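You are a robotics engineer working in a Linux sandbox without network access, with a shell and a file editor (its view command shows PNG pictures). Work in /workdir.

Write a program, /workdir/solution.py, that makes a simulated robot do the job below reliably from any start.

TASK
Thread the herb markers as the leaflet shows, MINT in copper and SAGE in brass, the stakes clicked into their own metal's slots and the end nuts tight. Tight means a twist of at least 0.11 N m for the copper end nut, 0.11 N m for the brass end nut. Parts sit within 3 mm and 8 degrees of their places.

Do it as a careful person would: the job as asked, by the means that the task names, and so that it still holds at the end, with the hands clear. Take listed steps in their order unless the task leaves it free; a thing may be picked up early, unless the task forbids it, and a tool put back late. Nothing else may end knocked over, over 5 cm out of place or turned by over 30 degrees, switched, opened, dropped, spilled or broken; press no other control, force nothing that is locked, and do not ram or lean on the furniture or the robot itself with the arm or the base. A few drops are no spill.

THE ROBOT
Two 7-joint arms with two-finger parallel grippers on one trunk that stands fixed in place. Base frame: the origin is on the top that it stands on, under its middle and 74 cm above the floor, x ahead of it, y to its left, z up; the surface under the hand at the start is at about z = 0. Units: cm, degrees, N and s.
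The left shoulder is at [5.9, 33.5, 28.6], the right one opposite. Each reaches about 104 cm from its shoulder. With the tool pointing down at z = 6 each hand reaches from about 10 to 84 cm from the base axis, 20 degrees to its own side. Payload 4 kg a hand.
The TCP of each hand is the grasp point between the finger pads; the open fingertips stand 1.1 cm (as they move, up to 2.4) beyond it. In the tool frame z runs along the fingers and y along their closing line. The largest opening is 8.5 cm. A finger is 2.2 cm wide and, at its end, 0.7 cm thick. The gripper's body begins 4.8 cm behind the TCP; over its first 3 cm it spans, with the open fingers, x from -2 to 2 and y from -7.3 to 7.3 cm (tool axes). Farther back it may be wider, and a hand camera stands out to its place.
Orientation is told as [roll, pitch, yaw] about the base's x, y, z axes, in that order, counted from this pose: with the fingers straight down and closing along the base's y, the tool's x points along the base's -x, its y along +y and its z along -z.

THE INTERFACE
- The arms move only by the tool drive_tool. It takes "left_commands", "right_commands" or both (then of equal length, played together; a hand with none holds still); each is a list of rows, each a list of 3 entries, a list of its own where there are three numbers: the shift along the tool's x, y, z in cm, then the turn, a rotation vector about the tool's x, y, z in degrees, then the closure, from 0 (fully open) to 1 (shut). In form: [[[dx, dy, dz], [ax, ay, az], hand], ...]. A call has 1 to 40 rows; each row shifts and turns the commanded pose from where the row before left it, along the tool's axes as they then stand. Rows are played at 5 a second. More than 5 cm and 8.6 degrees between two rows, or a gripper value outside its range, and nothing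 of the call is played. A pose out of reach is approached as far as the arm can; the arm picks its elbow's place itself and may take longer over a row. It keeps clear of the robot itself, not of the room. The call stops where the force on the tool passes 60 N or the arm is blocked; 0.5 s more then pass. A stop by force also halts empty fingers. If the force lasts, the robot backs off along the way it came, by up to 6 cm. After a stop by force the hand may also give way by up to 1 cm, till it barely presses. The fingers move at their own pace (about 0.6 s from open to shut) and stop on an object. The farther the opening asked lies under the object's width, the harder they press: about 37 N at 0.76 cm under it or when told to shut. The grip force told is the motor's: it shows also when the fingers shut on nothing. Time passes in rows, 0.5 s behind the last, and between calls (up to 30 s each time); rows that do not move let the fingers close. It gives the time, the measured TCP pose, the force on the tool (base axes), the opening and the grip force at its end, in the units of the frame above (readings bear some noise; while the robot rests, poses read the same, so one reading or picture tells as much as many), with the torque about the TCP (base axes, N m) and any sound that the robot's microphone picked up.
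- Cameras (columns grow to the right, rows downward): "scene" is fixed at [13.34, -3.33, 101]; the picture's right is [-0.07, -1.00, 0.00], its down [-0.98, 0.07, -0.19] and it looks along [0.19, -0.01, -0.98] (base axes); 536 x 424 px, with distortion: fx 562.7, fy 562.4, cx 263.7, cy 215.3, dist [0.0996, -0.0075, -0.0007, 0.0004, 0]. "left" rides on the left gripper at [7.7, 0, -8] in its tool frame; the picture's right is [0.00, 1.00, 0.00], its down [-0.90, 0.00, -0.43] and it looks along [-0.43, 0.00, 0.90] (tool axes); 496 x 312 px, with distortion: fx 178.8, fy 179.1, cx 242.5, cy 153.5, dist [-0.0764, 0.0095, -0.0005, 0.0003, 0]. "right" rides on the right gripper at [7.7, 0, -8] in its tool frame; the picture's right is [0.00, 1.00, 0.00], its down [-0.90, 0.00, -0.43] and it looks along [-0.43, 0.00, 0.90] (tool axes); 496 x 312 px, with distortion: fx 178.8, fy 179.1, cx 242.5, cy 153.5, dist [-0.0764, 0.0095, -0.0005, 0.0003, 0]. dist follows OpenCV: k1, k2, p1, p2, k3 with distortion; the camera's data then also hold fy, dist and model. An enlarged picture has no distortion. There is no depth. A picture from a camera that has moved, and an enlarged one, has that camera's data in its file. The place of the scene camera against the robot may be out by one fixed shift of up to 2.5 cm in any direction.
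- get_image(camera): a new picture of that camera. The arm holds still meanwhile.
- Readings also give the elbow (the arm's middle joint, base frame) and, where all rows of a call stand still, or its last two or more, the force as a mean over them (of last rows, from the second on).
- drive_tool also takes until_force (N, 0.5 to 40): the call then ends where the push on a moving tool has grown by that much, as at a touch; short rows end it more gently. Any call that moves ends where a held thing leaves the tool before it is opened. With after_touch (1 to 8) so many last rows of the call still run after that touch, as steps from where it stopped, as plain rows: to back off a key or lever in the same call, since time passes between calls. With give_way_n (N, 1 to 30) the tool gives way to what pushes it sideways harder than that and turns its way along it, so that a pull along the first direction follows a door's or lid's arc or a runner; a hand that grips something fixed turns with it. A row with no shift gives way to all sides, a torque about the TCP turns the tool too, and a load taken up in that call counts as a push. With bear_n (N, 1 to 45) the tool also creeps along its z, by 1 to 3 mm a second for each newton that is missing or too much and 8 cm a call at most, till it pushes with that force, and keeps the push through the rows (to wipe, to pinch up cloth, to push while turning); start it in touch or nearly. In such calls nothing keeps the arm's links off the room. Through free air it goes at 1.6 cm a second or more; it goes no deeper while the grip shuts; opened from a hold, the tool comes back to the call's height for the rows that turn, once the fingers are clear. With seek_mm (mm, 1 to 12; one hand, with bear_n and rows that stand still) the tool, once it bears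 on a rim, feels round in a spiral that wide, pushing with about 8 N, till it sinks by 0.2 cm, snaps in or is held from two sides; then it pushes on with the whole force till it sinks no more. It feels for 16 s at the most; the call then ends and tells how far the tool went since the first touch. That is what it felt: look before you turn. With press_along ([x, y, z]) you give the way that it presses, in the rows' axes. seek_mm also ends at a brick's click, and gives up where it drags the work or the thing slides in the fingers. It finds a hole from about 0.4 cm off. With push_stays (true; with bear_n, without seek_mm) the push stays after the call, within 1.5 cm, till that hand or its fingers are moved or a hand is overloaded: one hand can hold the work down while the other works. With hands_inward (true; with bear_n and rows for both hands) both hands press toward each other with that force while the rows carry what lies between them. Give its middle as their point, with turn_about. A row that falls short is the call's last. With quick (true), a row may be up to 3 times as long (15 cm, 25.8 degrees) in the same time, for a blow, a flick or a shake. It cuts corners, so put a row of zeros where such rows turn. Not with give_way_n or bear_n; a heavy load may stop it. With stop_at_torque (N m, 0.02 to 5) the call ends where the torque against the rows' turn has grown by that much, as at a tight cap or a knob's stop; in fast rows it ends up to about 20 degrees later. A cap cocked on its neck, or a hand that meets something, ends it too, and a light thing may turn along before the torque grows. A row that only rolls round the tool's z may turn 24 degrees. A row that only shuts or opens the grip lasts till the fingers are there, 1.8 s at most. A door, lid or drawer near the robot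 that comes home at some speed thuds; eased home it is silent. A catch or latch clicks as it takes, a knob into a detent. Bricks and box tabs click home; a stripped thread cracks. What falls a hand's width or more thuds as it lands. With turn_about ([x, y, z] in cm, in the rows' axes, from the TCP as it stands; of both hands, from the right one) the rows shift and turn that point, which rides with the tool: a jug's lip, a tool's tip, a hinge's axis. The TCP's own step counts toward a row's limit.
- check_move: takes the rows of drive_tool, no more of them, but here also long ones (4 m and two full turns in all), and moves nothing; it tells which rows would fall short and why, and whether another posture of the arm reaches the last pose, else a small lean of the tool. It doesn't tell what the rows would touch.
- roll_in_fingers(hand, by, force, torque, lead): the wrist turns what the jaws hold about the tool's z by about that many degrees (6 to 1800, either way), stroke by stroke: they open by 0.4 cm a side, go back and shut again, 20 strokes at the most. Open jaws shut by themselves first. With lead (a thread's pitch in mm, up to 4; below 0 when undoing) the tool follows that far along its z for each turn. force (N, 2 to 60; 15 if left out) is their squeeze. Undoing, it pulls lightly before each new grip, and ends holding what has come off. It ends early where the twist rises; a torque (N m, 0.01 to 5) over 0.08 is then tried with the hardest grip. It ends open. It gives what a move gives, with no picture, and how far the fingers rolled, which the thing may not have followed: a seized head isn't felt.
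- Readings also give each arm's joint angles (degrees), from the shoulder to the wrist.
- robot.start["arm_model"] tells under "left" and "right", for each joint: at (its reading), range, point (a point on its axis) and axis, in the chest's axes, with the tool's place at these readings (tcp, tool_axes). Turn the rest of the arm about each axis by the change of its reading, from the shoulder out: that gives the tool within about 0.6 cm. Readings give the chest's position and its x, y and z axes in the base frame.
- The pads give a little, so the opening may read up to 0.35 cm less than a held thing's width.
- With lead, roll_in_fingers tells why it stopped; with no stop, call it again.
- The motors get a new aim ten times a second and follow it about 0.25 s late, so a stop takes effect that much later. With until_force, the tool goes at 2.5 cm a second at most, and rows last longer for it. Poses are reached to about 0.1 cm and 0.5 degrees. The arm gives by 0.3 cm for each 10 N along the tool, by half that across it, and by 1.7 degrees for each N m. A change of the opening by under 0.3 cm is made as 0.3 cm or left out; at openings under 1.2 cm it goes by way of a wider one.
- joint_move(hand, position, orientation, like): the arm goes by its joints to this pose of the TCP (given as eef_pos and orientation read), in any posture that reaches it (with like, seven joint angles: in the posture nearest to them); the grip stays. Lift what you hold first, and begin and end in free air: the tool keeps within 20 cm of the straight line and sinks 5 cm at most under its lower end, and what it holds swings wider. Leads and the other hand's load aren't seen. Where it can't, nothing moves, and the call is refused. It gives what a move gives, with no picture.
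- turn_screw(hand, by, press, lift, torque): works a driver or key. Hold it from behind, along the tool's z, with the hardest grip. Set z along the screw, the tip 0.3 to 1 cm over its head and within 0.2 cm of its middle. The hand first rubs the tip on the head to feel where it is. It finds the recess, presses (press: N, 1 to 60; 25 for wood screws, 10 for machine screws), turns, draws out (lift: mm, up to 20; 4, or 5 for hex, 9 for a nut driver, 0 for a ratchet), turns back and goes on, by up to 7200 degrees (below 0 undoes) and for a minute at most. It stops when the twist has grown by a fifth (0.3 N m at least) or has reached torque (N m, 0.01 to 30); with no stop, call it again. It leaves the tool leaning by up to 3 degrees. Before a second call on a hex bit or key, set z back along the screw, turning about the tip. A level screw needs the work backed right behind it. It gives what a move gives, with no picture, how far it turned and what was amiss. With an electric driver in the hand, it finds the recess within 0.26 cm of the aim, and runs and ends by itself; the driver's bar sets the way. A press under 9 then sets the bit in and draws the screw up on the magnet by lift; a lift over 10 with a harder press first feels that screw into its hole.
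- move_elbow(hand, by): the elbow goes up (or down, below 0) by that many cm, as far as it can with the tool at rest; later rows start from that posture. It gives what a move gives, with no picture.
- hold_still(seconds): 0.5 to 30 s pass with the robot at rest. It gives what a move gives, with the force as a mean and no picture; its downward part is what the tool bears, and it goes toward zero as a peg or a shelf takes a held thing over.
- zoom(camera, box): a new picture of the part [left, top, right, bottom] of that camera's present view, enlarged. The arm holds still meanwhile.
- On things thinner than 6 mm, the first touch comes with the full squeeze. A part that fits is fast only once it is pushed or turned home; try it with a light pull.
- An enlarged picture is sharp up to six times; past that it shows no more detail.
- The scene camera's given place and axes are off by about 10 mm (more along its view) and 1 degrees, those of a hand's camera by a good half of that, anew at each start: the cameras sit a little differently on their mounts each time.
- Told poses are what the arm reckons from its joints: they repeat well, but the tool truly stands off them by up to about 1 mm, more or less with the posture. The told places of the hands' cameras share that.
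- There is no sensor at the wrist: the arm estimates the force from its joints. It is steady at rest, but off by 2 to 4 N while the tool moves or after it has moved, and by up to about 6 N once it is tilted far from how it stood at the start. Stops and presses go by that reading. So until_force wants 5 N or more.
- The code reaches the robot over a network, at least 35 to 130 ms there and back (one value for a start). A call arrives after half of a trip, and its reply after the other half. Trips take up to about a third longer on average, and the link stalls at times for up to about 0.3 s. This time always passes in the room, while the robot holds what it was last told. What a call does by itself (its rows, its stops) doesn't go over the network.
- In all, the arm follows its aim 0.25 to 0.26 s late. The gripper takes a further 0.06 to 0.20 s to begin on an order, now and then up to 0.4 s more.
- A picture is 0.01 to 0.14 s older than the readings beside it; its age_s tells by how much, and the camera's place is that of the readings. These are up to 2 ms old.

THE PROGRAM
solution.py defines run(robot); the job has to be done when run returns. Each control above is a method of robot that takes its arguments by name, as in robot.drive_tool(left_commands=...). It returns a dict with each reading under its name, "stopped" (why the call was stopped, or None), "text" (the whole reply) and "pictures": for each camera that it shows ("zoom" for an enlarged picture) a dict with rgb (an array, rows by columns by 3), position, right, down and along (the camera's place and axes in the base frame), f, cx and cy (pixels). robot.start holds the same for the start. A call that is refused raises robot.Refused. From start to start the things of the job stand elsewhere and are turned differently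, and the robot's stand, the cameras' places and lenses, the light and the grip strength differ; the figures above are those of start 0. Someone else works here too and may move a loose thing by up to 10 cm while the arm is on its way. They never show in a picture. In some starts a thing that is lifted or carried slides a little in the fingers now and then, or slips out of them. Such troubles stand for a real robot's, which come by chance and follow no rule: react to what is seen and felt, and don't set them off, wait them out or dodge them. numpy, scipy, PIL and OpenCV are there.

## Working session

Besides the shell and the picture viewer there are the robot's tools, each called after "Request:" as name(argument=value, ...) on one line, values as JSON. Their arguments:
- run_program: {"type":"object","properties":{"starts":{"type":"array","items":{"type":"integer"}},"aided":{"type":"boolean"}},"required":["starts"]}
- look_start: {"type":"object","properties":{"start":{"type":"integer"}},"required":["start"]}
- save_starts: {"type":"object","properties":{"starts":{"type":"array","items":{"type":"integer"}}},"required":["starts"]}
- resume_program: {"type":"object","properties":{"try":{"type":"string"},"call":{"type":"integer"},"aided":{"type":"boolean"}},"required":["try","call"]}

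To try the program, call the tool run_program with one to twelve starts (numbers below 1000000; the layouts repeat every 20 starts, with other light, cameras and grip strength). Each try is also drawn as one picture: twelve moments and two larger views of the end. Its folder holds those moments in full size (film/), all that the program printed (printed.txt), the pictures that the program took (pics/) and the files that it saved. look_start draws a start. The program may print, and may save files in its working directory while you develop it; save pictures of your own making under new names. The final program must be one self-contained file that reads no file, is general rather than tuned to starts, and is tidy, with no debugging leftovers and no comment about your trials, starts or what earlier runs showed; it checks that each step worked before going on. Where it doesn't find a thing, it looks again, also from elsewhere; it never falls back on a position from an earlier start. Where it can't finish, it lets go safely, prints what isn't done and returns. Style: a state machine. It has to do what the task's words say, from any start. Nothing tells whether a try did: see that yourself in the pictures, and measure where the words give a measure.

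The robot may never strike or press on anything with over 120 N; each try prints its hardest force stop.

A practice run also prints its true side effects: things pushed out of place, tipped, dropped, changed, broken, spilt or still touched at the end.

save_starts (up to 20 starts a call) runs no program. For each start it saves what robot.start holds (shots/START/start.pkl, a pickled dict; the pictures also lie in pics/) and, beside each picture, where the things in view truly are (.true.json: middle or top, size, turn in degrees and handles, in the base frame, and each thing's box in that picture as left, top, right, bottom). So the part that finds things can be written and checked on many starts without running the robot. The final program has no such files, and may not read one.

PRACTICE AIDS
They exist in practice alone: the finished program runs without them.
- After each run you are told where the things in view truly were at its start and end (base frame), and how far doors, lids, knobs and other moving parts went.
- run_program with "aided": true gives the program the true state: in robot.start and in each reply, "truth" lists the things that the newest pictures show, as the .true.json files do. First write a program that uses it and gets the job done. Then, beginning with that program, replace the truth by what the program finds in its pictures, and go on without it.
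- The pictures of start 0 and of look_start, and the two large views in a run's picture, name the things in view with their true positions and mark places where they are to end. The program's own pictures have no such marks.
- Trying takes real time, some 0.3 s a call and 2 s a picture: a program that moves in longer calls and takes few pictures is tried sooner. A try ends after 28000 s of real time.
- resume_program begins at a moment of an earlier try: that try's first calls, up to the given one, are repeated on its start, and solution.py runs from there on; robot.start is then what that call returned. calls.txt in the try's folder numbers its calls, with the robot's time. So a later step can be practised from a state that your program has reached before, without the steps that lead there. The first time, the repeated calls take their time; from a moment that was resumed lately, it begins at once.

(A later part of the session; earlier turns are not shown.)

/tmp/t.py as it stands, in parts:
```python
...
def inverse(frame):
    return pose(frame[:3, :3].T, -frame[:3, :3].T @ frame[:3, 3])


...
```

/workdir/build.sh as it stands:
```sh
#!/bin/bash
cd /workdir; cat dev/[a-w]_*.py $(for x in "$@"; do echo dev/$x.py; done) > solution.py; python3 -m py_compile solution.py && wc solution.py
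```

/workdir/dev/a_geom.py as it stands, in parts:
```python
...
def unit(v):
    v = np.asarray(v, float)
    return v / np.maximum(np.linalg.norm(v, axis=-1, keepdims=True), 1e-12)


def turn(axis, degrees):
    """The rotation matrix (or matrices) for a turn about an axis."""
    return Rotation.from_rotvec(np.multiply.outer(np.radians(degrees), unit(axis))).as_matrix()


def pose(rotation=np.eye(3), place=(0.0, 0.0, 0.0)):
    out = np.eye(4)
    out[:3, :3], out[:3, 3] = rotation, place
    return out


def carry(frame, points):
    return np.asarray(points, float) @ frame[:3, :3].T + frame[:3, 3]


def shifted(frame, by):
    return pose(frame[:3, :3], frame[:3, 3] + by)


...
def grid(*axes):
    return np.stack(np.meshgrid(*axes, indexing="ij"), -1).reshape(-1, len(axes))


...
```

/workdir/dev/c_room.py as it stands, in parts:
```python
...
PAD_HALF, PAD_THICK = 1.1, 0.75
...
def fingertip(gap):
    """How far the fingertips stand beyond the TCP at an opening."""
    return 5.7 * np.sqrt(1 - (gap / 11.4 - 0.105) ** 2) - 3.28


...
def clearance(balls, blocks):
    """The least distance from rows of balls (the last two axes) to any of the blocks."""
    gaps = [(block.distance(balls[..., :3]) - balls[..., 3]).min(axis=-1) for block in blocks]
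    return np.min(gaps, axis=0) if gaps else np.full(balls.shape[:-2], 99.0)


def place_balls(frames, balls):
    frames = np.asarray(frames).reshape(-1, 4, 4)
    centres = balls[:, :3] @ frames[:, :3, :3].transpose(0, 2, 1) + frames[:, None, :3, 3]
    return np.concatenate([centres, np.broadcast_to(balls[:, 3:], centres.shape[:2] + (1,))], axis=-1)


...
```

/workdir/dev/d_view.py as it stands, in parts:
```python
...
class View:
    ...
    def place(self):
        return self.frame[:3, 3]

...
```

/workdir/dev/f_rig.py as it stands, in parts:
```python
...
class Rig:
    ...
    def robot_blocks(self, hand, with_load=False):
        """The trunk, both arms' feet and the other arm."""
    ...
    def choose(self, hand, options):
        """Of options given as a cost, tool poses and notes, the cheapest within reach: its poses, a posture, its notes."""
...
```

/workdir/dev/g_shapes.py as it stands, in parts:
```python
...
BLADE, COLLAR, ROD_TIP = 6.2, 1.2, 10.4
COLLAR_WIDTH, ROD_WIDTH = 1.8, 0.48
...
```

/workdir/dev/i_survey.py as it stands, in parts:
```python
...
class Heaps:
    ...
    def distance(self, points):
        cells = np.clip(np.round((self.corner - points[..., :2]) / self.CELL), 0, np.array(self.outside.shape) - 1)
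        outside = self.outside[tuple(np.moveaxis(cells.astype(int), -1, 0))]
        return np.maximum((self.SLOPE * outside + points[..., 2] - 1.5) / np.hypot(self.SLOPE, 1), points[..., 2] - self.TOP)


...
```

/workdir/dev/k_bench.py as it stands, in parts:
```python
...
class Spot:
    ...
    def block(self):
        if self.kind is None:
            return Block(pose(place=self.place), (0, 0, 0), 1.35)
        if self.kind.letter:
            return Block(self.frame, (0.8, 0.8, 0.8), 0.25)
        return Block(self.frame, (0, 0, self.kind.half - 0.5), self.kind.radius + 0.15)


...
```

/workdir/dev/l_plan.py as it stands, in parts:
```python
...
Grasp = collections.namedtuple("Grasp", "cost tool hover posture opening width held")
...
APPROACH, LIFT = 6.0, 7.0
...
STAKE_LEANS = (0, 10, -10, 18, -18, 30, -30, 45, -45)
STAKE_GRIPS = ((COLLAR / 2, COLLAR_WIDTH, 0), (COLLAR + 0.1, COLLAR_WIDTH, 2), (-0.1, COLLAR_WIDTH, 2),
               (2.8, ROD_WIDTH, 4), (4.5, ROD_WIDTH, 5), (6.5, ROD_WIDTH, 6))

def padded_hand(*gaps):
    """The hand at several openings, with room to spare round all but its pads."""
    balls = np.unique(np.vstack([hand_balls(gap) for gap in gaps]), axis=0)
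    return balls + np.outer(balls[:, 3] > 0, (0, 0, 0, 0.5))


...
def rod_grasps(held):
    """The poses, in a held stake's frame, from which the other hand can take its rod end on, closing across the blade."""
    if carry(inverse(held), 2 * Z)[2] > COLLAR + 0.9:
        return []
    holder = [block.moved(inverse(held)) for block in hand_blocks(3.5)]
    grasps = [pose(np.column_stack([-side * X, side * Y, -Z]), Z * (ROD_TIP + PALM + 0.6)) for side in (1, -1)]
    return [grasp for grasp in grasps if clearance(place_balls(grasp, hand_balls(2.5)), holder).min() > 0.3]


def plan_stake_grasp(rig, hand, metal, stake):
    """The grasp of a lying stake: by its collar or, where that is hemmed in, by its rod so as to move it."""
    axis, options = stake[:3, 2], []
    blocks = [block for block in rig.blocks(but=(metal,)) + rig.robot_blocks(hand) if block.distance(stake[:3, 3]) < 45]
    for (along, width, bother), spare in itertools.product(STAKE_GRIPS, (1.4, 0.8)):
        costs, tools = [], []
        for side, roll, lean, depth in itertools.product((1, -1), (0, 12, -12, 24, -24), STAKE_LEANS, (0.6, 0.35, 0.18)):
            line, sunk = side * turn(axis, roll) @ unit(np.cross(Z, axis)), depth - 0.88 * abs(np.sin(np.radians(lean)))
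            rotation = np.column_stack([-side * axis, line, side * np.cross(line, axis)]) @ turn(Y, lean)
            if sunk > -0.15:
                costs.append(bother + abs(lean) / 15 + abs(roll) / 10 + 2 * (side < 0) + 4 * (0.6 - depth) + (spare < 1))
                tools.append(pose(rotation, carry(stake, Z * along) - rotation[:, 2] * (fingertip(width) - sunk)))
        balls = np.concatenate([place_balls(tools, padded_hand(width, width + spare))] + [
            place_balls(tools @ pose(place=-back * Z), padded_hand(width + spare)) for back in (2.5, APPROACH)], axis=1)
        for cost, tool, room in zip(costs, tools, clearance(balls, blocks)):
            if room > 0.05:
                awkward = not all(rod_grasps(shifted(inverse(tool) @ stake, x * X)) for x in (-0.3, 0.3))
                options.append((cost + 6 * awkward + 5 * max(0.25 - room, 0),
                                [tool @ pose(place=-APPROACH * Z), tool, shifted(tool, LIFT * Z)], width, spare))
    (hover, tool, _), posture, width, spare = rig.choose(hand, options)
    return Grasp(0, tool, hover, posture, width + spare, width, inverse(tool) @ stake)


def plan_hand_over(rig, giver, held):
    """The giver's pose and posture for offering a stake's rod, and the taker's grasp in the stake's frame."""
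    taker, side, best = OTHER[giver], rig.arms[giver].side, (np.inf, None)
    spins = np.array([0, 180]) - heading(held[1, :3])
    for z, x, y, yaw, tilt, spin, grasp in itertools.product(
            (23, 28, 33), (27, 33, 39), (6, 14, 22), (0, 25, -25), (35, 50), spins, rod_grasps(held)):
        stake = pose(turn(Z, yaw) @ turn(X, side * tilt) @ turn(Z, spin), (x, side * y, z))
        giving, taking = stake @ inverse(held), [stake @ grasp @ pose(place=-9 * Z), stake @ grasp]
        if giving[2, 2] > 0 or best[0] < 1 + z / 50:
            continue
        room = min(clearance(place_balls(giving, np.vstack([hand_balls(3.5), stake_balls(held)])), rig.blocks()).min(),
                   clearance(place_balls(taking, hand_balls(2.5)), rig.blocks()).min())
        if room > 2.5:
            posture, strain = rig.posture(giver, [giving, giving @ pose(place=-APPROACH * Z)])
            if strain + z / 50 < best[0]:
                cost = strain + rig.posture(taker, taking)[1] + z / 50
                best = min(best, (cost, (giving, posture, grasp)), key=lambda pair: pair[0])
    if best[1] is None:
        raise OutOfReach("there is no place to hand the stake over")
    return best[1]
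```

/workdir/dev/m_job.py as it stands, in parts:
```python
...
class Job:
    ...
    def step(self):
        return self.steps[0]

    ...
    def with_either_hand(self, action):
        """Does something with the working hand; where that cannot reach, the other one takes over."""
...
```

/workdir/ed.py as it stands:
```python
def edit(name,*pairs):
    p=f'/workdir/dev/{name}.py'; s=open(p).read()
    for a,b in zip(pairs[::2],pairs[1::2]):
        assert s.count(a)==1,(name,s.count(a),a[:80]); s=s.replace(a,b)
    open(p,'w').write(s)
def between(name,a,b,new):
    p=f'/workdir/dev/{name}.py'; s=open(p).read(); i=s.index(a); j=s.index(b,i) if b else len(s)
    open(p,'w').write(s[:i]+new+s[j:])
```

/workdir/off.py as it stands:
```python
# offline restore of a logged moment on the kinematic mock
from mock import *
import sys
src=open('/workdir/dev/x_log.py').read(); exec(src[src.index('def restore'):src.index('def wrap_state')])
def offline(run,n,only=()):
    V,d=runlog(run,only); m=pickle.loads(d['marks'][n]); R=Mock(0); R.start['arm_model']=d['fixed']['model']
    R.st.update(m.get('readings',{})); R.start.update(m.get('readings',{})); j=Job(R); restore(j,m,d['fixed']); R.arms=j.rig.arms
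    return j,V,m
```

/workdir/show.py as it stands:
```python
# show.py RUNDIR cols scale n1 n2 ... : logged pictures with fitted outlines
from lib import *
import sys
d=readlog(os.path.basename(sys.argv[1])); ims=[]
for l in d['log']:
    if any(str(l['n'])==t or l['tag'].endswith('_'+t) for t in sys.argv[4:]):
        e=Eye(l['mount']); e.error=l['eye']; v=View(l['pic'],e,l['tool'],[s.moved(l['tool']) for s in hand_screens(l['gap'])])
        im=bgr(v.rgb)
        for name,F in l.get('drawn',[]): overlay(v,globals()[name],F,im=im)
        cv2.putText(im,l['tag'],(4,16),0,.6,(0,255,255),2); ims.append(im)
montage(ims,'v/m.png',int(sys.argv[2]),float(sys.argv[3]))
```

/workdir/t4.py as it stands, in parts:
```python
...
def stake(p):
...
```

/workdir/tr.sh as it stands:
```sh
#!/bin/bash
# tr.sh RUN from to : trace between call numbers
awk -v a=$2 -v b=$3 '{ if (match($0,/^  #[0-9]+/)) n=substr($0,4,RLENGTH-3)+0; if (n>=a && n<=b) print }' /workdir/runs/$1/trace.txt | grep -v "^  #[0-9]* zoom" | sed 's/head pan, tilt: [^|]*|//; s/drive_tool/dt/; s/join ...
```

View /workdir/v/m.png

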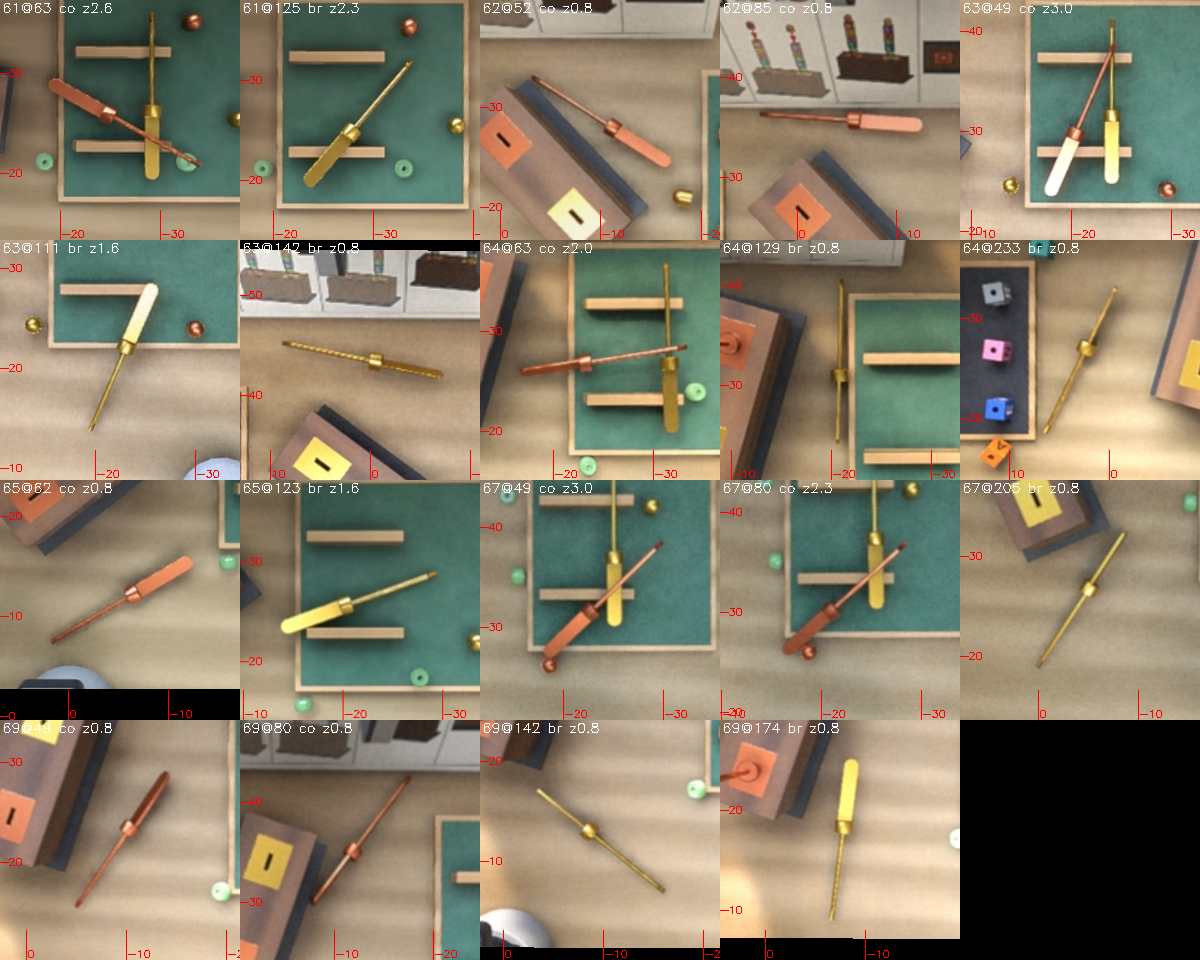

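```bash
cd /workdir && cat > e9.py <<'E'
from ed import *
between('l_plan','def plan_stake_grasp(','def plan_hand_over(',
'''def stake_pinches(stake):
    """Ways to grasp a lying stake, as a cost, a width and a tool pose: from both sides, or by the collar's flat faces."""
    axis = stake[:3, 2]
    for side, roll, lean, depth, (along, width, bother) in itertools.product(
            (1, -1), (0, 12, -12, 24, -24), STAKE_LEANS, (0.6, 0.35, 0.18), STAKE_GRIPS):
        line, sunk = side * turn(axis, roll) @ unit(np.cross(Z, axis)), depth - 0.88 * abs(np.sin(np.radians(lean)))
        rotation = np.column_stack([-side * axis, line, side * np.cross(line, axis)]) @ turn(Y, lean)
        if sunk > -0.15:
            yield (bother + abs(lean) / 15 + abs(roll) / 10 + 2 * (side < 0) + 4 * (0.6 - depth) + 3 * (sunk < 0.1), width,
                   pose(rotation, carry(stake, Z * along) - rotation[:, 2] * (fingertip(width) - sunk)))
    over_blade, beside_blade = [(0, -0.37)], grid((-PAD_HALF - 0.37, PAD_HALF + 0.37), (0.5, 0.1))
    for side, spin, roll in itertools.product((1, -1), (0, 90, 180, 270), (0, 20, -20)):
        down = stake[:3, :3] @ turn(Z, spin + roll) @ X
        rotation = np.column_stack([side * np.cross(axis, down), side * axis, down])
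        for x, sunk in (over_blade if spin % 180 else beside_blade) if down[2] < -0.6 else ():
            yield (3 + abs(roll) / 20 - sunk, COLLAR,
                   pose(rotation, carry(stake, Z * COLLAR / 2) + rotation @ (x, 0, sunk - fingertip(COLLAR))))


def plan_stake_grasp(rig, hand, metal, stake):
    """The grasp of a lying stake: one from which it can be handed over or, failing that, moved to a better place."""
    ways, options = list(stake_pinches(stake)), []
    blocks = [block for block in rig.blocks(but=(metal,)) + rig.robot_blocks(hand) if block.distance(stake[:3, 3]) < 45]
    for width, spare in itertools.product((COLLAR_WIDTH, COLLAR, ROD_WIDTH), (1.4, 0.8)):
        costs, _, tools = zip(*(way for way in ways if way[1] == width))
        balls = np.concatenate([place_balls(tools, padded_hand(width, width + spare))] + [
            place_balls(tools @ pose(place=-back * Z), padded_hand(width + spare)) for back in (2.5, APPROACH)], axis=1)
        for cost, tool, room in zip(costs, tools, clearance(balls, blocks)):
            if room > 0.05:
                awkward = not all(rod_grasps(shifted(inverse(tool) @ stake, x * X)) for x in (-0.3, 0.3))
                options.append((cost + (spare < 1) + 6 * awkward + 5 * max(0.25 - room, 0),
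                                [tool @ pose(place=-APPROACH * Z), tool, shifted(tool, LIFT * Z)], width, spare))
    (hover, tool, _), posture, width, spare = rig.choose(hand, options)
    return Grasp(0, tool, hover, posture, width + spare, width, inverse(tool) @ stake)


''')
edit('l_plan','    if carry(inverse(held), 2 * Z)[2] > COLLAR + 0.9:\n','    if carry(inverse(held), 2 * Z)[2] > COLLAR + 0.9 or abs(held[1, 2]) > 0.5:\n')
E
python3 e9.py; cat > t68.py <<'E'
from off import *
import time
for run,n in (('023_start66',72),('024_start62',95),('024_start64',138),('024_start64',180),('023_start68',108),('023_start65',58),('023_start61',58),('024_start67',58)):
    j,V,m=offline(run,n,only=(n,)); metal=j.step.metal; F=j.bench.stakes[metal]; c=time.time(); s=f'{run}@{n} {m["state"]}'
    try:
        P=j.with_either_hand(lambda: plan_stake_grasp(j.rig,j.hand,metal,F)); tip=carry(inverse(P.held),fingertip(P.width)*Z)
        s+=f' | {j.hand} w{P.width} tip{np.round(tip,1)} open{P.opening:.1f} tool z{np.round(P.tool[:3,2],1)} hand-over {bool(rod_grasps(P.held))} {time.time()-c:.0f}s'
    except Setback as e: s+=' | NO GRASP'
    print(s,flush=True)
E
python3 t68.py; ./tr.sh 024_start67 58 66 170
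```

```text
023_start66@72 PICK_STAKE | NO GRASP
024_start62@95 PICK_STAKE | right w1.2 tip[0.1 0.3 0.6] open2.6 tool z[ 0.2 -0.1 -1. ] hand-over False 6s
024_start64@138 PICK_STAKE | right w1.2 tip[-0.1 -1.5  0.6] open2.6 tool z[-0.1  0.  -1. ] hand-over False 5s
024_start64@180 PICK_STAKE | right w1.2 tip[-0.1 -1.5  0.6] open2.6 tool z[-0.1 -0.  -1. ] hand-over False 6s
023_start68@108 PICK_STAKE | right w1.8 tip[ 0.  -0.3  0.6] open3.2 tool z[ 0.  -0.2 -1. ] hand-over True 5s
023_start65@58 PICK_STAKE | right w1.2 tip[0.1 0.3 0.6] open2.6 tool z[ 0.  -0.1 -1. ] hand-over False 6s
023_start61@58 PICK_STAKE | right w1.8 tip[-0.  -0.1 -0. ] open3.2 tool z[ 0.2 -0.6 -0.8] hand-over True 5s
024_start67@58 PICK_STAKE | right w1.8 tip[ 0.   0.1 -0.1] open2.6 tool z[ 0.5 -0.5 -0.7] hand-over True 4s
    locate_stake: [ 31.38 -22.21   2.4 ] z[ 0.68 -0.69  0.24] head 44.8 moved [-0.2   0.38  0.59]
  cpu 8.1
== PICK_STAKE after #58 t=219 : copper stake in its slot
  #59 t=230 dt right  -> [ 30.63 -31.53  14.41] z[ 0.  0. -1.] yaw -45 gap 2.6 F[ 0.4 -0.3  0.7] 
  #60 t=237 jm right  -> [ 27.16 -17.91   8.5 ] z[ 0.49 -0.49 -0.72] yaw -45 gap 2.6 F[ 0.2  0.8 -1.1] 
  #62 t=238 dt right  -> [ 28.97 -19.74   5.89] z[ 0.49 -0.5  -0.72] yaw -45 gap 2.6 F[ 0.4  1.  -1.6] 
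  #63 t=240 dt right {'until_force': 6.0} -> [ 30.15 -20.94   4.17] z[ 0.49 -0.5  -0.72] yaw -45 gap 2.6 F[ 0.7  1.2 -2.5] 
  #64 t=241 dt right  -> [ 30.14 -20.89   4.25] z[ 0.49 -0.5  -0.72] yaw -45 gap 1.4 F[-0.6  2.   0.2] 
  SETBACK the fingers did not close on it
== RECOVER after #64 t=241 : copper stake in its slot
  #65 t=242 dt right  -> [ 30.14 -20.86   4.16] z[ 0.49 -0.5  -0.72] yaw -46 gap 2.79 F[ 1.2  1.1 -2.8] 
  #66 t=244 dt right  -> [ 30.11 -20.85  11.13] z[ 0.49 -0.5  -0.72] yaw -45 gap 2.79 F[-0.4  2.3 -2.1] 
== SEARCH after #66 t=244 : copper stake in its slot
```

```bash
cd /workdir && cat > e10.py <<'E'
from ed import *
between('l_plan','''    for side, roll, lean, depth, (along, width, bother)''','''    for side, spin, roll in itertools''',
'''    for side, roll, lean, sunk, (along, x, width, bother) in itertools.product(
            (1, -1), (0, 12, -12, 24, -24), STAKE_LEANS, (0.6, 0.4, 0.18), STAKE_GRIPS):
        line = side * turn(axis, roll) @ unit(np.cross(Z, axis))
        rotation = np.column_stack([-side * axis, line, side * np.cross(line, axis)]) @ turn(Y, lean)
        yield (bother + abs(lean) / 15 + abs(roll) / 10 + 2 * (side < 0) + 4 * (0.6 - sunk), width,
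               pose(rotation, carry(stake, Z * along) + rotation @ (x, 0, sunk - fingertip(width))))
    over_blade, beside_blade = grid((0, -0.6, 0.6), [-0.37]), grid((-PAD_HALF - 0.37, PAD_HALF + 0.37), (0.5, 0.1))
''')
between('l_plan','STAKE_GRIPS = ','\n\n\ndef padded_hand','''STAKE_GRIPS = ([(COLLAR / 2, x, COLLAR_WIDTH, 3 * abs(x)) for x in (0, 0.7, -0.7)]
               + [(along, 0, ROD_WIDTH, 3 + along / 2) for along in (2.8, 4.5, 6.5)])''')
edit('l_plan','yield (3 + abs(roll) / 20 - sunk, COLLAR,','yield (3 + abs(roll) / 20 + abs(x) - sunk, COLLAR,')
E
python3 e10.py; python3 t68.py
```

```text
023_start66@72 PICK_STAKE | right w1.2 tip[0.7 0.1 0.6] open2.6 tool z[-0. -0. -1.] hand-over False 7s
024_start62@95 PICK_STAKE | right w1.2 tip[0.6 0.4 0.6] open2.6 tool z[-0.2 -0.1 -1. ] hand-over False 8s
024_start64@138 PICK_STAKE | right w1.2 tip[-0.1 -1.5  0.6] open2.6 tool z[-0.1  0.  -1. ] hand-over False 7s
024_start64@180 PICK_STAKE | right w1.2 tip[-0.1 -1.5  0.6] open2.6 tool z[-0.1 -0.  -1. ] hand-over False 8s
023_start68@108 PICK_STAKE | right w1.8 tip[ 0.  -0.4  0.6] open3.2 tool z[ 0.  -0.2 -1. ] hand-over True 6s
023_start65@58 PICK_STAKE | right w1.2 tip[0.1 0.3 0.6] open2.6 tool z[ 0.  -0.1 -1. ] hand-over False 7s
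023_start61@58 PICK_STAKE | right w1.2 tip[-1.   1.2  0.6] open2.6 tool z[-0.5  0.2 -0.8] hand-over False 6s
024_start67@58 PICK_STAKE | right w1.2 tip[0.6 0.4 0.6] open2.6 tool z[ 0.2 -0.2 -1. ] hand-over False 5s
```

```bash
cd /workdir && cat mkresume.py && python3 mkresume.py runs/024_start62 95 && ./build.sh x_log x_ds x_res
```

```text
import sys,pickle,zlib,base64
d=pickle.load(open(sys.argv[1]+'/log.pkl','rb')); n=int(sys.argv[2])
open('/workdir/dev/x_res.py','w').write('RESUME=%r\n'%base64.b64encode(zlib.compress(pickle.dumps((n,d['marks'][n],d['fixed'])))).decode())
print(pickle.loads(d['marks'][n])['state'])
PICK_STAKE
  2521  15399 182200 solution.py
```

Request:
resume_program(try="024_start62", call=95, aided=true)

```text
start 62: the program ran to its end; ended at 540 s after 105 calls; force stops 0; side effects: none; picture: runs/025_start62/film.png
truly, at the start (base frame, cm): threading jig middle [23.5, -5.4, 3.7], turned -136.0 degrees; round glass bead middle [18.8, -33.2, 1.4], turned 25.0 degrees; teal letter bead middle [33.6, 20.0, 0.9], turned 70.0 degrees; pink letter bead middle [20.2, 19.5, 1.7], turned -95.0 degrees; yellow letter bead middle [28.5, 25.7, 1.7], turned -163.0 degrees; red letter bead middle [25.2, 21.1, 1.7], turned -96.0 degrees; blue letter bead middle [13.6, 10.0, 1.7], turned -137.0 degrees; green letter bead middle [24.1, 30.9, 1.2], turned -161.0 degrees; orange letter bead middle [22.0, 14.9, 1.7], turned -117.0 degrees; purple letter bead middle [11.7, 13.6, 0.9], turned -4.0 degrees; copper marker stake middle [23.0, -23.5, 2.8], turned -90.0 degrees; copper end nut middle [20.8, -38.3, 1.7], turned 6.0 degrees; brass marker stake middle [23.0, -29.0, 2.8], turned -90.0 degrees; brass end nut middle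 [21.1, -17.9, 0.8], turned -11.0 degrees; leaflet middle [46.8, -0.1, 13.3], turned -90.0 degrees; teal t-shirt middle [28.0, -53.7, 3.2], its own corners (two of the hem, then the upper outer ends) [[28.5, -61.6, 0.1], [27.6, -54.4, 0.1], [37.8, -48.7, 0.1], [20.3, -59.2, 0.1]], the middle of its top edge [30.2, -45.3, 0.5], 20% lying open
truly, at the end (base frame, cm): threading jig middle [23.5, -5.4, 3.7], turned -136.0 degrees; round glass bead middle [18.8, -33.2, 1.4], turned 25.0 degrees; teal letter bead middle [33.6, 20.0, 0.9], turned 70.0 degrees; pink letter bead middle [20.2, 19.5, 1.7], turned -95.0 degrees; yellow letter bead middle [28.5, 25.7, 1.7], turned -163.0 degrees; red letter bead middle [25.2, 21.1, 1.7], turned -96.0 degrees; round glass bead middle [16.7, -39.8, 1.4], turned -180.0 degrees; blue letter bead middle [13.6, 10.0, 1.7], turned -137.0 degrees; green letter bead middle [24.1, 30.9, 1.2], turned -161.0 degrees; orange letter bead middle [22.0, 14.9, 1.7], turned -117.0 degrees; purple letter bead middle [11.7, 13.6, 0.9], turned -4.0 degrees; copper marker stake middle [26.7, -2.3, 9.5], turned 44.0 degrees; copper end nut middle [20.8, -38.3, 1.7], turned 6.0 degrees; brass marker stake middle [20.2, -8.5, 9.5], turned 44.0 degrees; brass end nut middle [21.1, -17.9, 0.8], turned -11.0 degrees; purple cloth middle [36.7, 43.4, 1.6], its own corners [[33.3, 54.6, 0.1], [27.9, 41.1, 1.3], [34.1, 27.6, 2.2], [47.8, 45.7, 0.1]], 37% lying open
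PICK_STAKE: the stake is not where it was
```

```bash
cd /workdir && ./tr.sh 025_start62 95 130 150 | grep -v "take_in" | head -50; python3 show.py runs/025_start62 3 0.8 pick_stake
```

```text
  #98 t=350 dt right  -> [ 39.3  -11.26  14.01] z[-0.  0. -1.] yaw -0 gap 2.61 F[ 0.3  0.1 -1.3] 
  #99 t=351 jm right  -> [38.29 -8.13 15.03] z[-0.09 -0.02 -1.  ] yaw -3 gap 2.61 F[ 1.6 -3.  -0.2] 
  #100 t=352 jm right  -> [36.53 -5.14  9.72] z[-0.17 -0.06 -0.98] yaw -5 gap 2.61 F[ 1.3 -2.1 -0.4] 
  SETBACK the stake is not where it was
  cpu 6.3
== RECOVER after #101 t=352 : copper stake in its slot
== SEARCH after #101 t=352 : copper stake in its slot
  #102 t=354 jm right  -> [36.56 -5.04 22.09] z[-0.17 -0.05 -0.98] yaw -5 gap 2.61 F[ 0.4 -1.6 -2.9] 
  #103 t=357 jm right  -> [41.43 -6.4  35.66] z[-0.19 -0.   -0.98] yaw -0 gap 2.61 F[-0.7 -1.2 -1.5] 
  cpu 7.2
== FIND_STAKE after #104 t=357 : copper stake in its slot
  #105 t=367 jm right  -> [27.09 -1.63 13.28] z[-0.  0. -1.] yaw 45 gap 2.61 F[ 1.8 -3.4 -1.7] 
  #107 t=369 dt right  -> [ 36.97 -11.5   13.28] z[-0.  0. -1.] yaw 45 gap 2.61 F[-0.5 -1.3  0.6] 
    locate_stake: [ 28.5  -10.75   1.04] z[ 0.5   0.86 -0.07] head 154.8 moved [0.06 0.14 0.31]
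  cpu 4.9
== PICK_STAKE after #108 t=369 : copper stake in its slot
  #109 t=380 dt right  -> [ 36.97 -11.49  13.3 ] z[-0. -0. -1.] yaw 45 gap 3.21 F[-0.1 -0.7  0.3] 
  #110 t=382 jm right  -> [ 29.19 -12.74   8.81] z[-0.05  0.31 -0.95] yaw 56 gap 3.21 F[ 1.1 -3.4  0. ] 
  #112 t=383 dt right  -> [ 29.09 -11.67   5.36] z[-0.05  0.31 -0.95] yaw 56 gap 3.21 F[-0.8 -2.4 -2.3] 
  #113 t=385 dt right {'until_force': 6.0} -> [ 28.95 -10.95   3.13] z[-0.05  0.31 -0.95] yaw 56 gap 3.21 F[-0.2 -1.8 -1.3] 
  #114 t=386 dt right  -> [ 28.96 -10.96   3.15] z[-0.05  0.3  -0.95] yaw 56 gap 1.8 F[ 0.  -2.1 -1.1] 
  #115 t=387 dt right  -> [ 28.93 -11.01  10.07] z[-0.05  0.3  -0.95] yaw 56 gap 1.8 F[-0.4 -4.1 -3.8] 
  cpu 4.8
== HAND_OVER after #115 t=387 : copper stake in its slot
  #116 t=393 jm right  -> [10.04 -1.83 32.23] z[-0.39  0.45 -0.8 ] yaw -57 gap 1.8 F[ 1.8 -2.8 -2.9] 
  #117 jm REFUSED joint_move was refused: it found no way there; nothing moved {'hand': 'right', 'position': [27.756632909981946, -15.622604511741574,
  #117 t=396 jm right  -> [19.41 -8.59 27.84] z[-0.57  0.57 -0.59] yaw -142 gap 1.8 F[-1.7 -1.5 -1. ] 
  #118 t=399 jm right  -> [ 27.76 -15.66  24.16] z[-0.41  0.87 -0.29] yaw 115 gap 1.8 F[-2.4 -1.3 -2.7] 
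  #119 t=401 dt left  -> [39.99 39.98 32.01] z[ 0.  0. -1.] yaw 90 gap 3.0 F[-0.5 -0.8 -0.7] 
  #120 t=404 jm left  -> [23.4  -6.23 38.5 ] z[ 0.25 -0.52 -0.82] yaw -30 gap 3.0 F[ 1.1 -3.5 -2.2] 
  #121 t=405 jm left  -> [23.19 -6.12 35.47] z[ 0.25 -0.52 -0.82] yaw -30 gap 3.0 F[ 1.2 -1.7 -0.5] 
    offered_stake: share 0.51 change [ 0.12 -0.05  0.04 -0.21 -0.06  3.3 ] foot moved [-0.06  0.13 -0.05]
  #124 t=407 dt left  -> [23.52 -6.91 34.23] z[ 0.25 -0.51 -0.82] yaw -27 gap 3.0 F[ 0.6 -1.8 -1.6] 
  #125 t=410 dt left {'until_force': 6.0} -> [ 25.38 -10.71  28.06] z[ 0.25 -0.51 -0.82] yaw -26 gap 3.0 F[ 0.5 -1.3 -0.4] 
  #126 t=412 dt left  -> [ 25.4  -10.71  28.04] z[ 0.25 -0.51 -0.82] yaw -26 gap 0.48 F[ 0.7 -1.4 -0.4] 
  #127 t=413 dt right  -> [ 27.75 -15.66  24.16] z[-0.41  0.87 -0.29] yaw 115 gap 3.48 F[-2.  -1.8 -2. ] 
  #128 t=414 dt right  -> [ 30.19 -20.87  25.86] z[-0.41  0.87 -0.29] yaw 115 gap 3.48 F[ 0.2 -1.6 -1.7] 
== INSERT after #128 t=414 : copper stake in its slot
  #129 t=417 jm right  -> [ 40.03 -40.05  32.01] z[-0.  0. -1.] yaw 120 gap 3.48 F[ 0.4 -1.1 -0.9] 
    hanging_stake: share 0.71 change [-0.02 -0.02 -0.04 -0.09  0.19  0.58] foot moved [ 0.06 -0.02 -0.03]
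```

View /workdir/v/m.png

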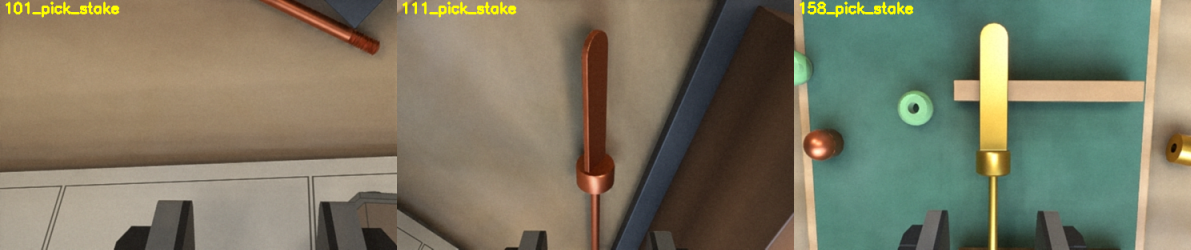

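```bash
cd /workdir && python3 mkresume.py runs/024_start64 138 && ./build.sh x_log x_ds x_res
```

```text
PICK_STAKE
  2521  15399 180680 solution.py
```

Request:
resume_program(try="024_start64", call=138, aided=true)

```text
start 64: the program ran to its end; ended at 600 s after 68 calls; force stops 0; side effects: none; picture: runs/026_start64/film.png
truly, at the start (base frame, cm): threading jig middle [29.8, -10.8, 3.7], turned 164.0 degrees; round glass bead middle [16.1, -23.7, 0.6], turned 12.0 degrees; teal letter bead middle [37.1, 6.6, 0.9], turned -100.0 degrees; pink letter bead middle [26.9, 10.7, 1.7], turned -98.0 degrees; yellow letter bead middle [37.4, 17.9, 0.9], turned 31.0 degrees; red letter bead middle [26.9, 16.4, 1.7], turned -109.0 degrees; round glass bead middle [23.8, -34.5, 1.4], turned -112.0 degrees; blue letter bead middle [21.2, 10.5, 1.7], turned -6.0 degrees; green letter bead middle [20.1, 27.3, 1.7], turned -26.0 degrees; orange letter bead middle [16.9, 11.1, 1.3], turned 49.0 degrees; purple letter bead middle [17.2, 19.2, 1.4], turned -139.0 degrees; copper marker stake middle [28.3, -25.2, 2.8], turned -90.0 degrees; copper end nut middle [34.3, -41.2, 1.7], turned -32.0 degrees; brass marker stake middle [28.3, -30.7, 2.8], turned -90.0 degrees; brass end nut middle [43.0, -34.7, 0.8], turned -145.0 degrees; leaflet middle [52.0, -6.1, 13.3], turned -91.0 degrees
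truly, at the end (base frame, cm): threading jig middle [29.8, -10.8, 3.7], turned 164.0 degrees; round glass bead middle [16.1, -23.7, 0.6], turned 12.0 degrees; teal letter bead middle [37.1, 6.6, 0.9], turned -100.0 degrees; pink letter bead middle [26.9, 10.7, 1.7], turned -98.0 degrees; yellow letter bead middle [37.4, 17.9, 0.9], turned 31.0 degrees; red letter bead middle [26.9, 16.4, 1.7], turned -109.0 degrees; round glass bead middle [23.8, -34.5, 1.4], turned -112.0 degrees; blue letter bead middle [21.2, 10.5, 1.7], turned -6.0 degrees; green letter bead middle [20.1, 27.3, 1.7], turned -26.0 degrees; orange letter bead middle [16.9, 11.1, 1.3], turned 49.0 degrees; purple letter bead middle [17.2, 19.2, 1.4], turned -139.0 degrees; copper marker stake middle [26.0, -24.5, 1.6], turned 26.0 degrees; copper end nut middle [34.3, -41.2, 1.7], turned -32.0 degrees; brass marker stake middle [25.4, -9.5, 9.5], turned 165.0 degrees; brass end nut middle [43.0, -34.7, 0.8], turned -145.0 degrees; purple cloth middle [41.8, 43.3, 1.6], its own corners [[38.3, 54.5, 0.1], [32.9, 41.1, 1.3], [39.1, 27.6, 2.2], [52.8, 45.7, 0.1]], 37% lying open
PICK_STAKE: the stake is not where it was
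```

```bash
cd /workdir && python3 mkresume.py runs/023_start66 72 && ./build.sh x_log x_ds x_res
```

```text
PICK_STAKE
  2521  15399 180648 solution.py
```

Request:
resume_program(try="023_start66", call=72, aided=true)

```text
start 66: the program ran to its end; ended at 464 s after 103 calls; force stops 0; side effects: none; picture: runs/027_start66/film.png
truly, at the start (base frame, cm): threading jig middle [35.1, -7.4, 3.7], turned -97.0 degrees; round glass bead middle [34.7, -39.4, 1.4], turned -30.0 degrees; teal letter bead middle [31.4, 26.1, 1.7], turned -123.0 degrees; pink letter bead middle [21.7, 14.7, 0.9], turned 72.0 degrees; yellow letter bead middle [42.9, 10.8, 0.9], turned -80.0 degrees; red letter bead middle [31.4, 5.5, 0.9], turned -33.0 degrees; round glass bead middle [20.1, -25.3, 0.9], turned 77.0 degrees; blue letter bead middle [25.3, 6.3, 0.9], turned -170.0 degrees; green letter bead middle [34.6, 31.0, 0.9], turned -56.0 degrees; orange letter bead middle [24.2, 28.6, 1.7], turned 155.0 degrees; purple letter bead middle [25.7, 13.9, 1.7], turned 1.0 degrees; copper marker stake middle [33.0, -23.5, 2.8], turned -90.0 degrees; copper end nut middle [30.0, -32.4, 1.7], turned -75.0 degrees; brass marker stake middle [33.0, -29.0, 2.8], turned -90.0 degrees; brass end nut middle [42.1, -39.9, 1.7], turned -104.0 degrees; grey letter bead middle [37.4, 10.7, 1.7], turned -80.0 degrees
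truly, at the end (base frame, cm): threading jig middle [35.1, -7.4, 3.7], turned -97.0 degrees; round glass bead middle [34.7, -39.4, 1.4], turned -30.0 degrees; teal letter bead middle [31.4, 26.1, 1.7], turned -123.0 degrees; pink letter bead middle [21.7, 14.7, 0.9], turned 72.0 degrees; yellow letter bead middle [42.9, 10.8, 0.9], turned -80.0 degrees; red letter bead middle [31.4, 5.5, 0.9], turned -33.0 degrees; round glass bead middle [20.1, -25.3, 0.9], turned 77.0 degrees; blue letter bead middle [25.3, 6.3, 0.9], turned -170.0 degrees; green letter bead middle [34.6, 31.0, 0.9], turned -56.0 degrees; orange letter bead middle [24.2, 28.6, 1.7], turned 155.0 degrees; purple letter bead middle [25.7, 13.9, 1.7], turned 1.0 degrees; copper marker stake middle [35.7, -2.9, 9.5], turned -98.0 degrees; copper end nut middle [30.0, -32.4, 1.7], turned -75.0 degrees; brass marker stake middle [34.5, -11.9, 9.5], turned 84.0 degrees; brass end nut middle [42.1, -39.9, 1.7], turned -104.0 degrees; purple cloth middle [46.7, 43.4, 1.6], its own corners [[43.3, 54.6, 0.1], [37.9, 41.1, 1.3], [44.1, 27.6, 2.2], [57.8, 45.7, 0.1]], 37% lying open
```

```bash
cd /workdir && ./tr.sh 027_start66 72 100 140 | grep -v "take_in\|cpu" | head -32
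```

```text
  #75 t=242 dt right  -> [ 48.7  -13.04  15.26] z[ 0.  0. -1.] yaw 0 gap 2.56 F[-0.5  0.2  0.5] 
  #76 t=244 jm right  -> [44.85 -7.13  9.58] z[-0.02 -0.04 -1.  ] yaw -5 gap 2.56 F[-0.5 -0.9  1.4] 
  #78 t=245 dt right  -> [44.83 -7.29  5.95] z[-0.02 -0.05 -1.  ] yaw -5 gap 2.56 F[-1.  -0.2  2.3] 
  #79 t=246 dt right {'until_force': 6.0} -> [44.82 -7.41  3.62] z[-0.02 -0.05 -1.  ] yaw -5 gap 2.56 F[-1.6 -0.9  2.1] 
  #80 t=247 dt right  -> [44.81 -7.42  3.63] z[-0.02 -0.05 -1.  ] yaw -4 gap 1.2 F[-1.8 -1.2  2.2] 
  #81 t=249 dt right  -> [44.88 -7.39 10.64] z[-0.02 -0.05 -1.  ] yaw -5 gap 1.2 F[-0.4  1.6  0.5] 
== SET_DOWN after #81 t=249 : copper stake in its slot
  #82 t=254 jm right  -> [ 28.91 -21.7   30.52] z[-0.65  0.21 -0.73] yaw -80 gap 1.2 F[ 1.4 -0.2  0. ] 
  #83 t=258 jm right  -> [ 48.59 -25.87  10.82] z[ 0.    0.17 -0.99] yaw -90 gap 1.2 F[ 1.  -0.5 -1. ] 
  #84 t=259 dt right  -> [ 48.55 -25.86   5.84] z[-0.    0.17 -0.98] yaw -90 gap 1.2 F[0.8 0.2 1.9] 
  #85 t=260 dt right {'until_force': 6.0} -> [ 48.63 -25.87   3.92] z[-0.    0.17 -0.99] yaw -90 gap 1.2 F[1.3 1.1 4.2] 
  #86 t=262 dt right  -> [ 48.57 -25.9    3.88] z[-0.    0.17 -0.99] yaw -90 gap 2.64 F[-0.5  0.1  0.7] 
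  #87 t=263 dt right  -> [ 48.61 -25.93  10.88] z[-0.    0.17 -0.99] yaw -90 gap 2.64 F[-0.2  2.   1.3] 
== FIND_STAKE after #87 t=263 : copper stake in its slot
  #88 t=270 jm right  -> [ 43.46 -33.    12.28] z[ 0.26 -0.   -0.97] yaw 180 gap 2.64 F[-1.2 -0.4  1. ] 
  #90 t=273 dt right  -> [ 43.46 -19.1   12.3 ] z[ 0.26 -0.   -0.97] yaw -180 gap 2.64 F[-0.6  0.   0.8] 
    locate_stake: [ 47.99 -26.15   1.03] z[ 1.   -0.   -0.08] head 87.1 moved [-0.03 -0.17 -0.04]
== PICK_STAKE after #91 t=273 : copper stake in its slot
  #92 t=287 dt right  -> [ 43.48 -18.99  12.29] z[ 0.26 -0.   -0.97] yaw 180 gap 3.24 F[-0.4  0.2  1.2] 
  #93 t=290 jm right  -> [ 53.25 -23.32  35.11] z[ 0.58 -0.11 -0.81] yaw -170 gap 3.24 F[-1.1  0.2  2.1] 
  #94 t=300 jm right  -> [ 47.82 -26.19   8.72] z[ 0.1  0.  -1. ] yaw -0 gap 3.19 F[ 1.  -0.3  2.5] 
  #96 t=301 dt right  -> [ 48.06 -26.18   5.11] z[ 0.1  0.  -1. ] yaw 0 gap 3.19 F[ 0.3 -0.2  1.1] 
  #97 t=303 dt right {'until_force': 6.0} -> [ 48.33 -26.19   2.73] z[ 0.1  0.  -1. ] yaw -0 gap 3.19 F[-0.3  0.4  3.4] 
  #98 t=304 dt right  -> [ 48.34 -26.2    2.77] z[ 0.1  0.  -1. ] yaw -0 gap 1.76 F[-0.1  0.2  3.5] 
  #99 t=306 dt right  -> [ 48.27 -26.12   9.83] z[ 0.1  0.  -1. ] yaw -0 gap 1.76 F[ 0.4 -1.1 -1.2] 
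== HAND_OVER after #99 t=306 : copper stake in its slot
  #100 t=311 jm right  -> [ 25.99 -24.47  28.34] z[-0.56  0.66 -0.51] yaw -132 gap 1.76 F[ 2. -1. -1.] 
```

```bash
cd /workdir && ./build.sh x_log x_drop x_dp
```

```text
  2538  15458 130891 solution.py
```

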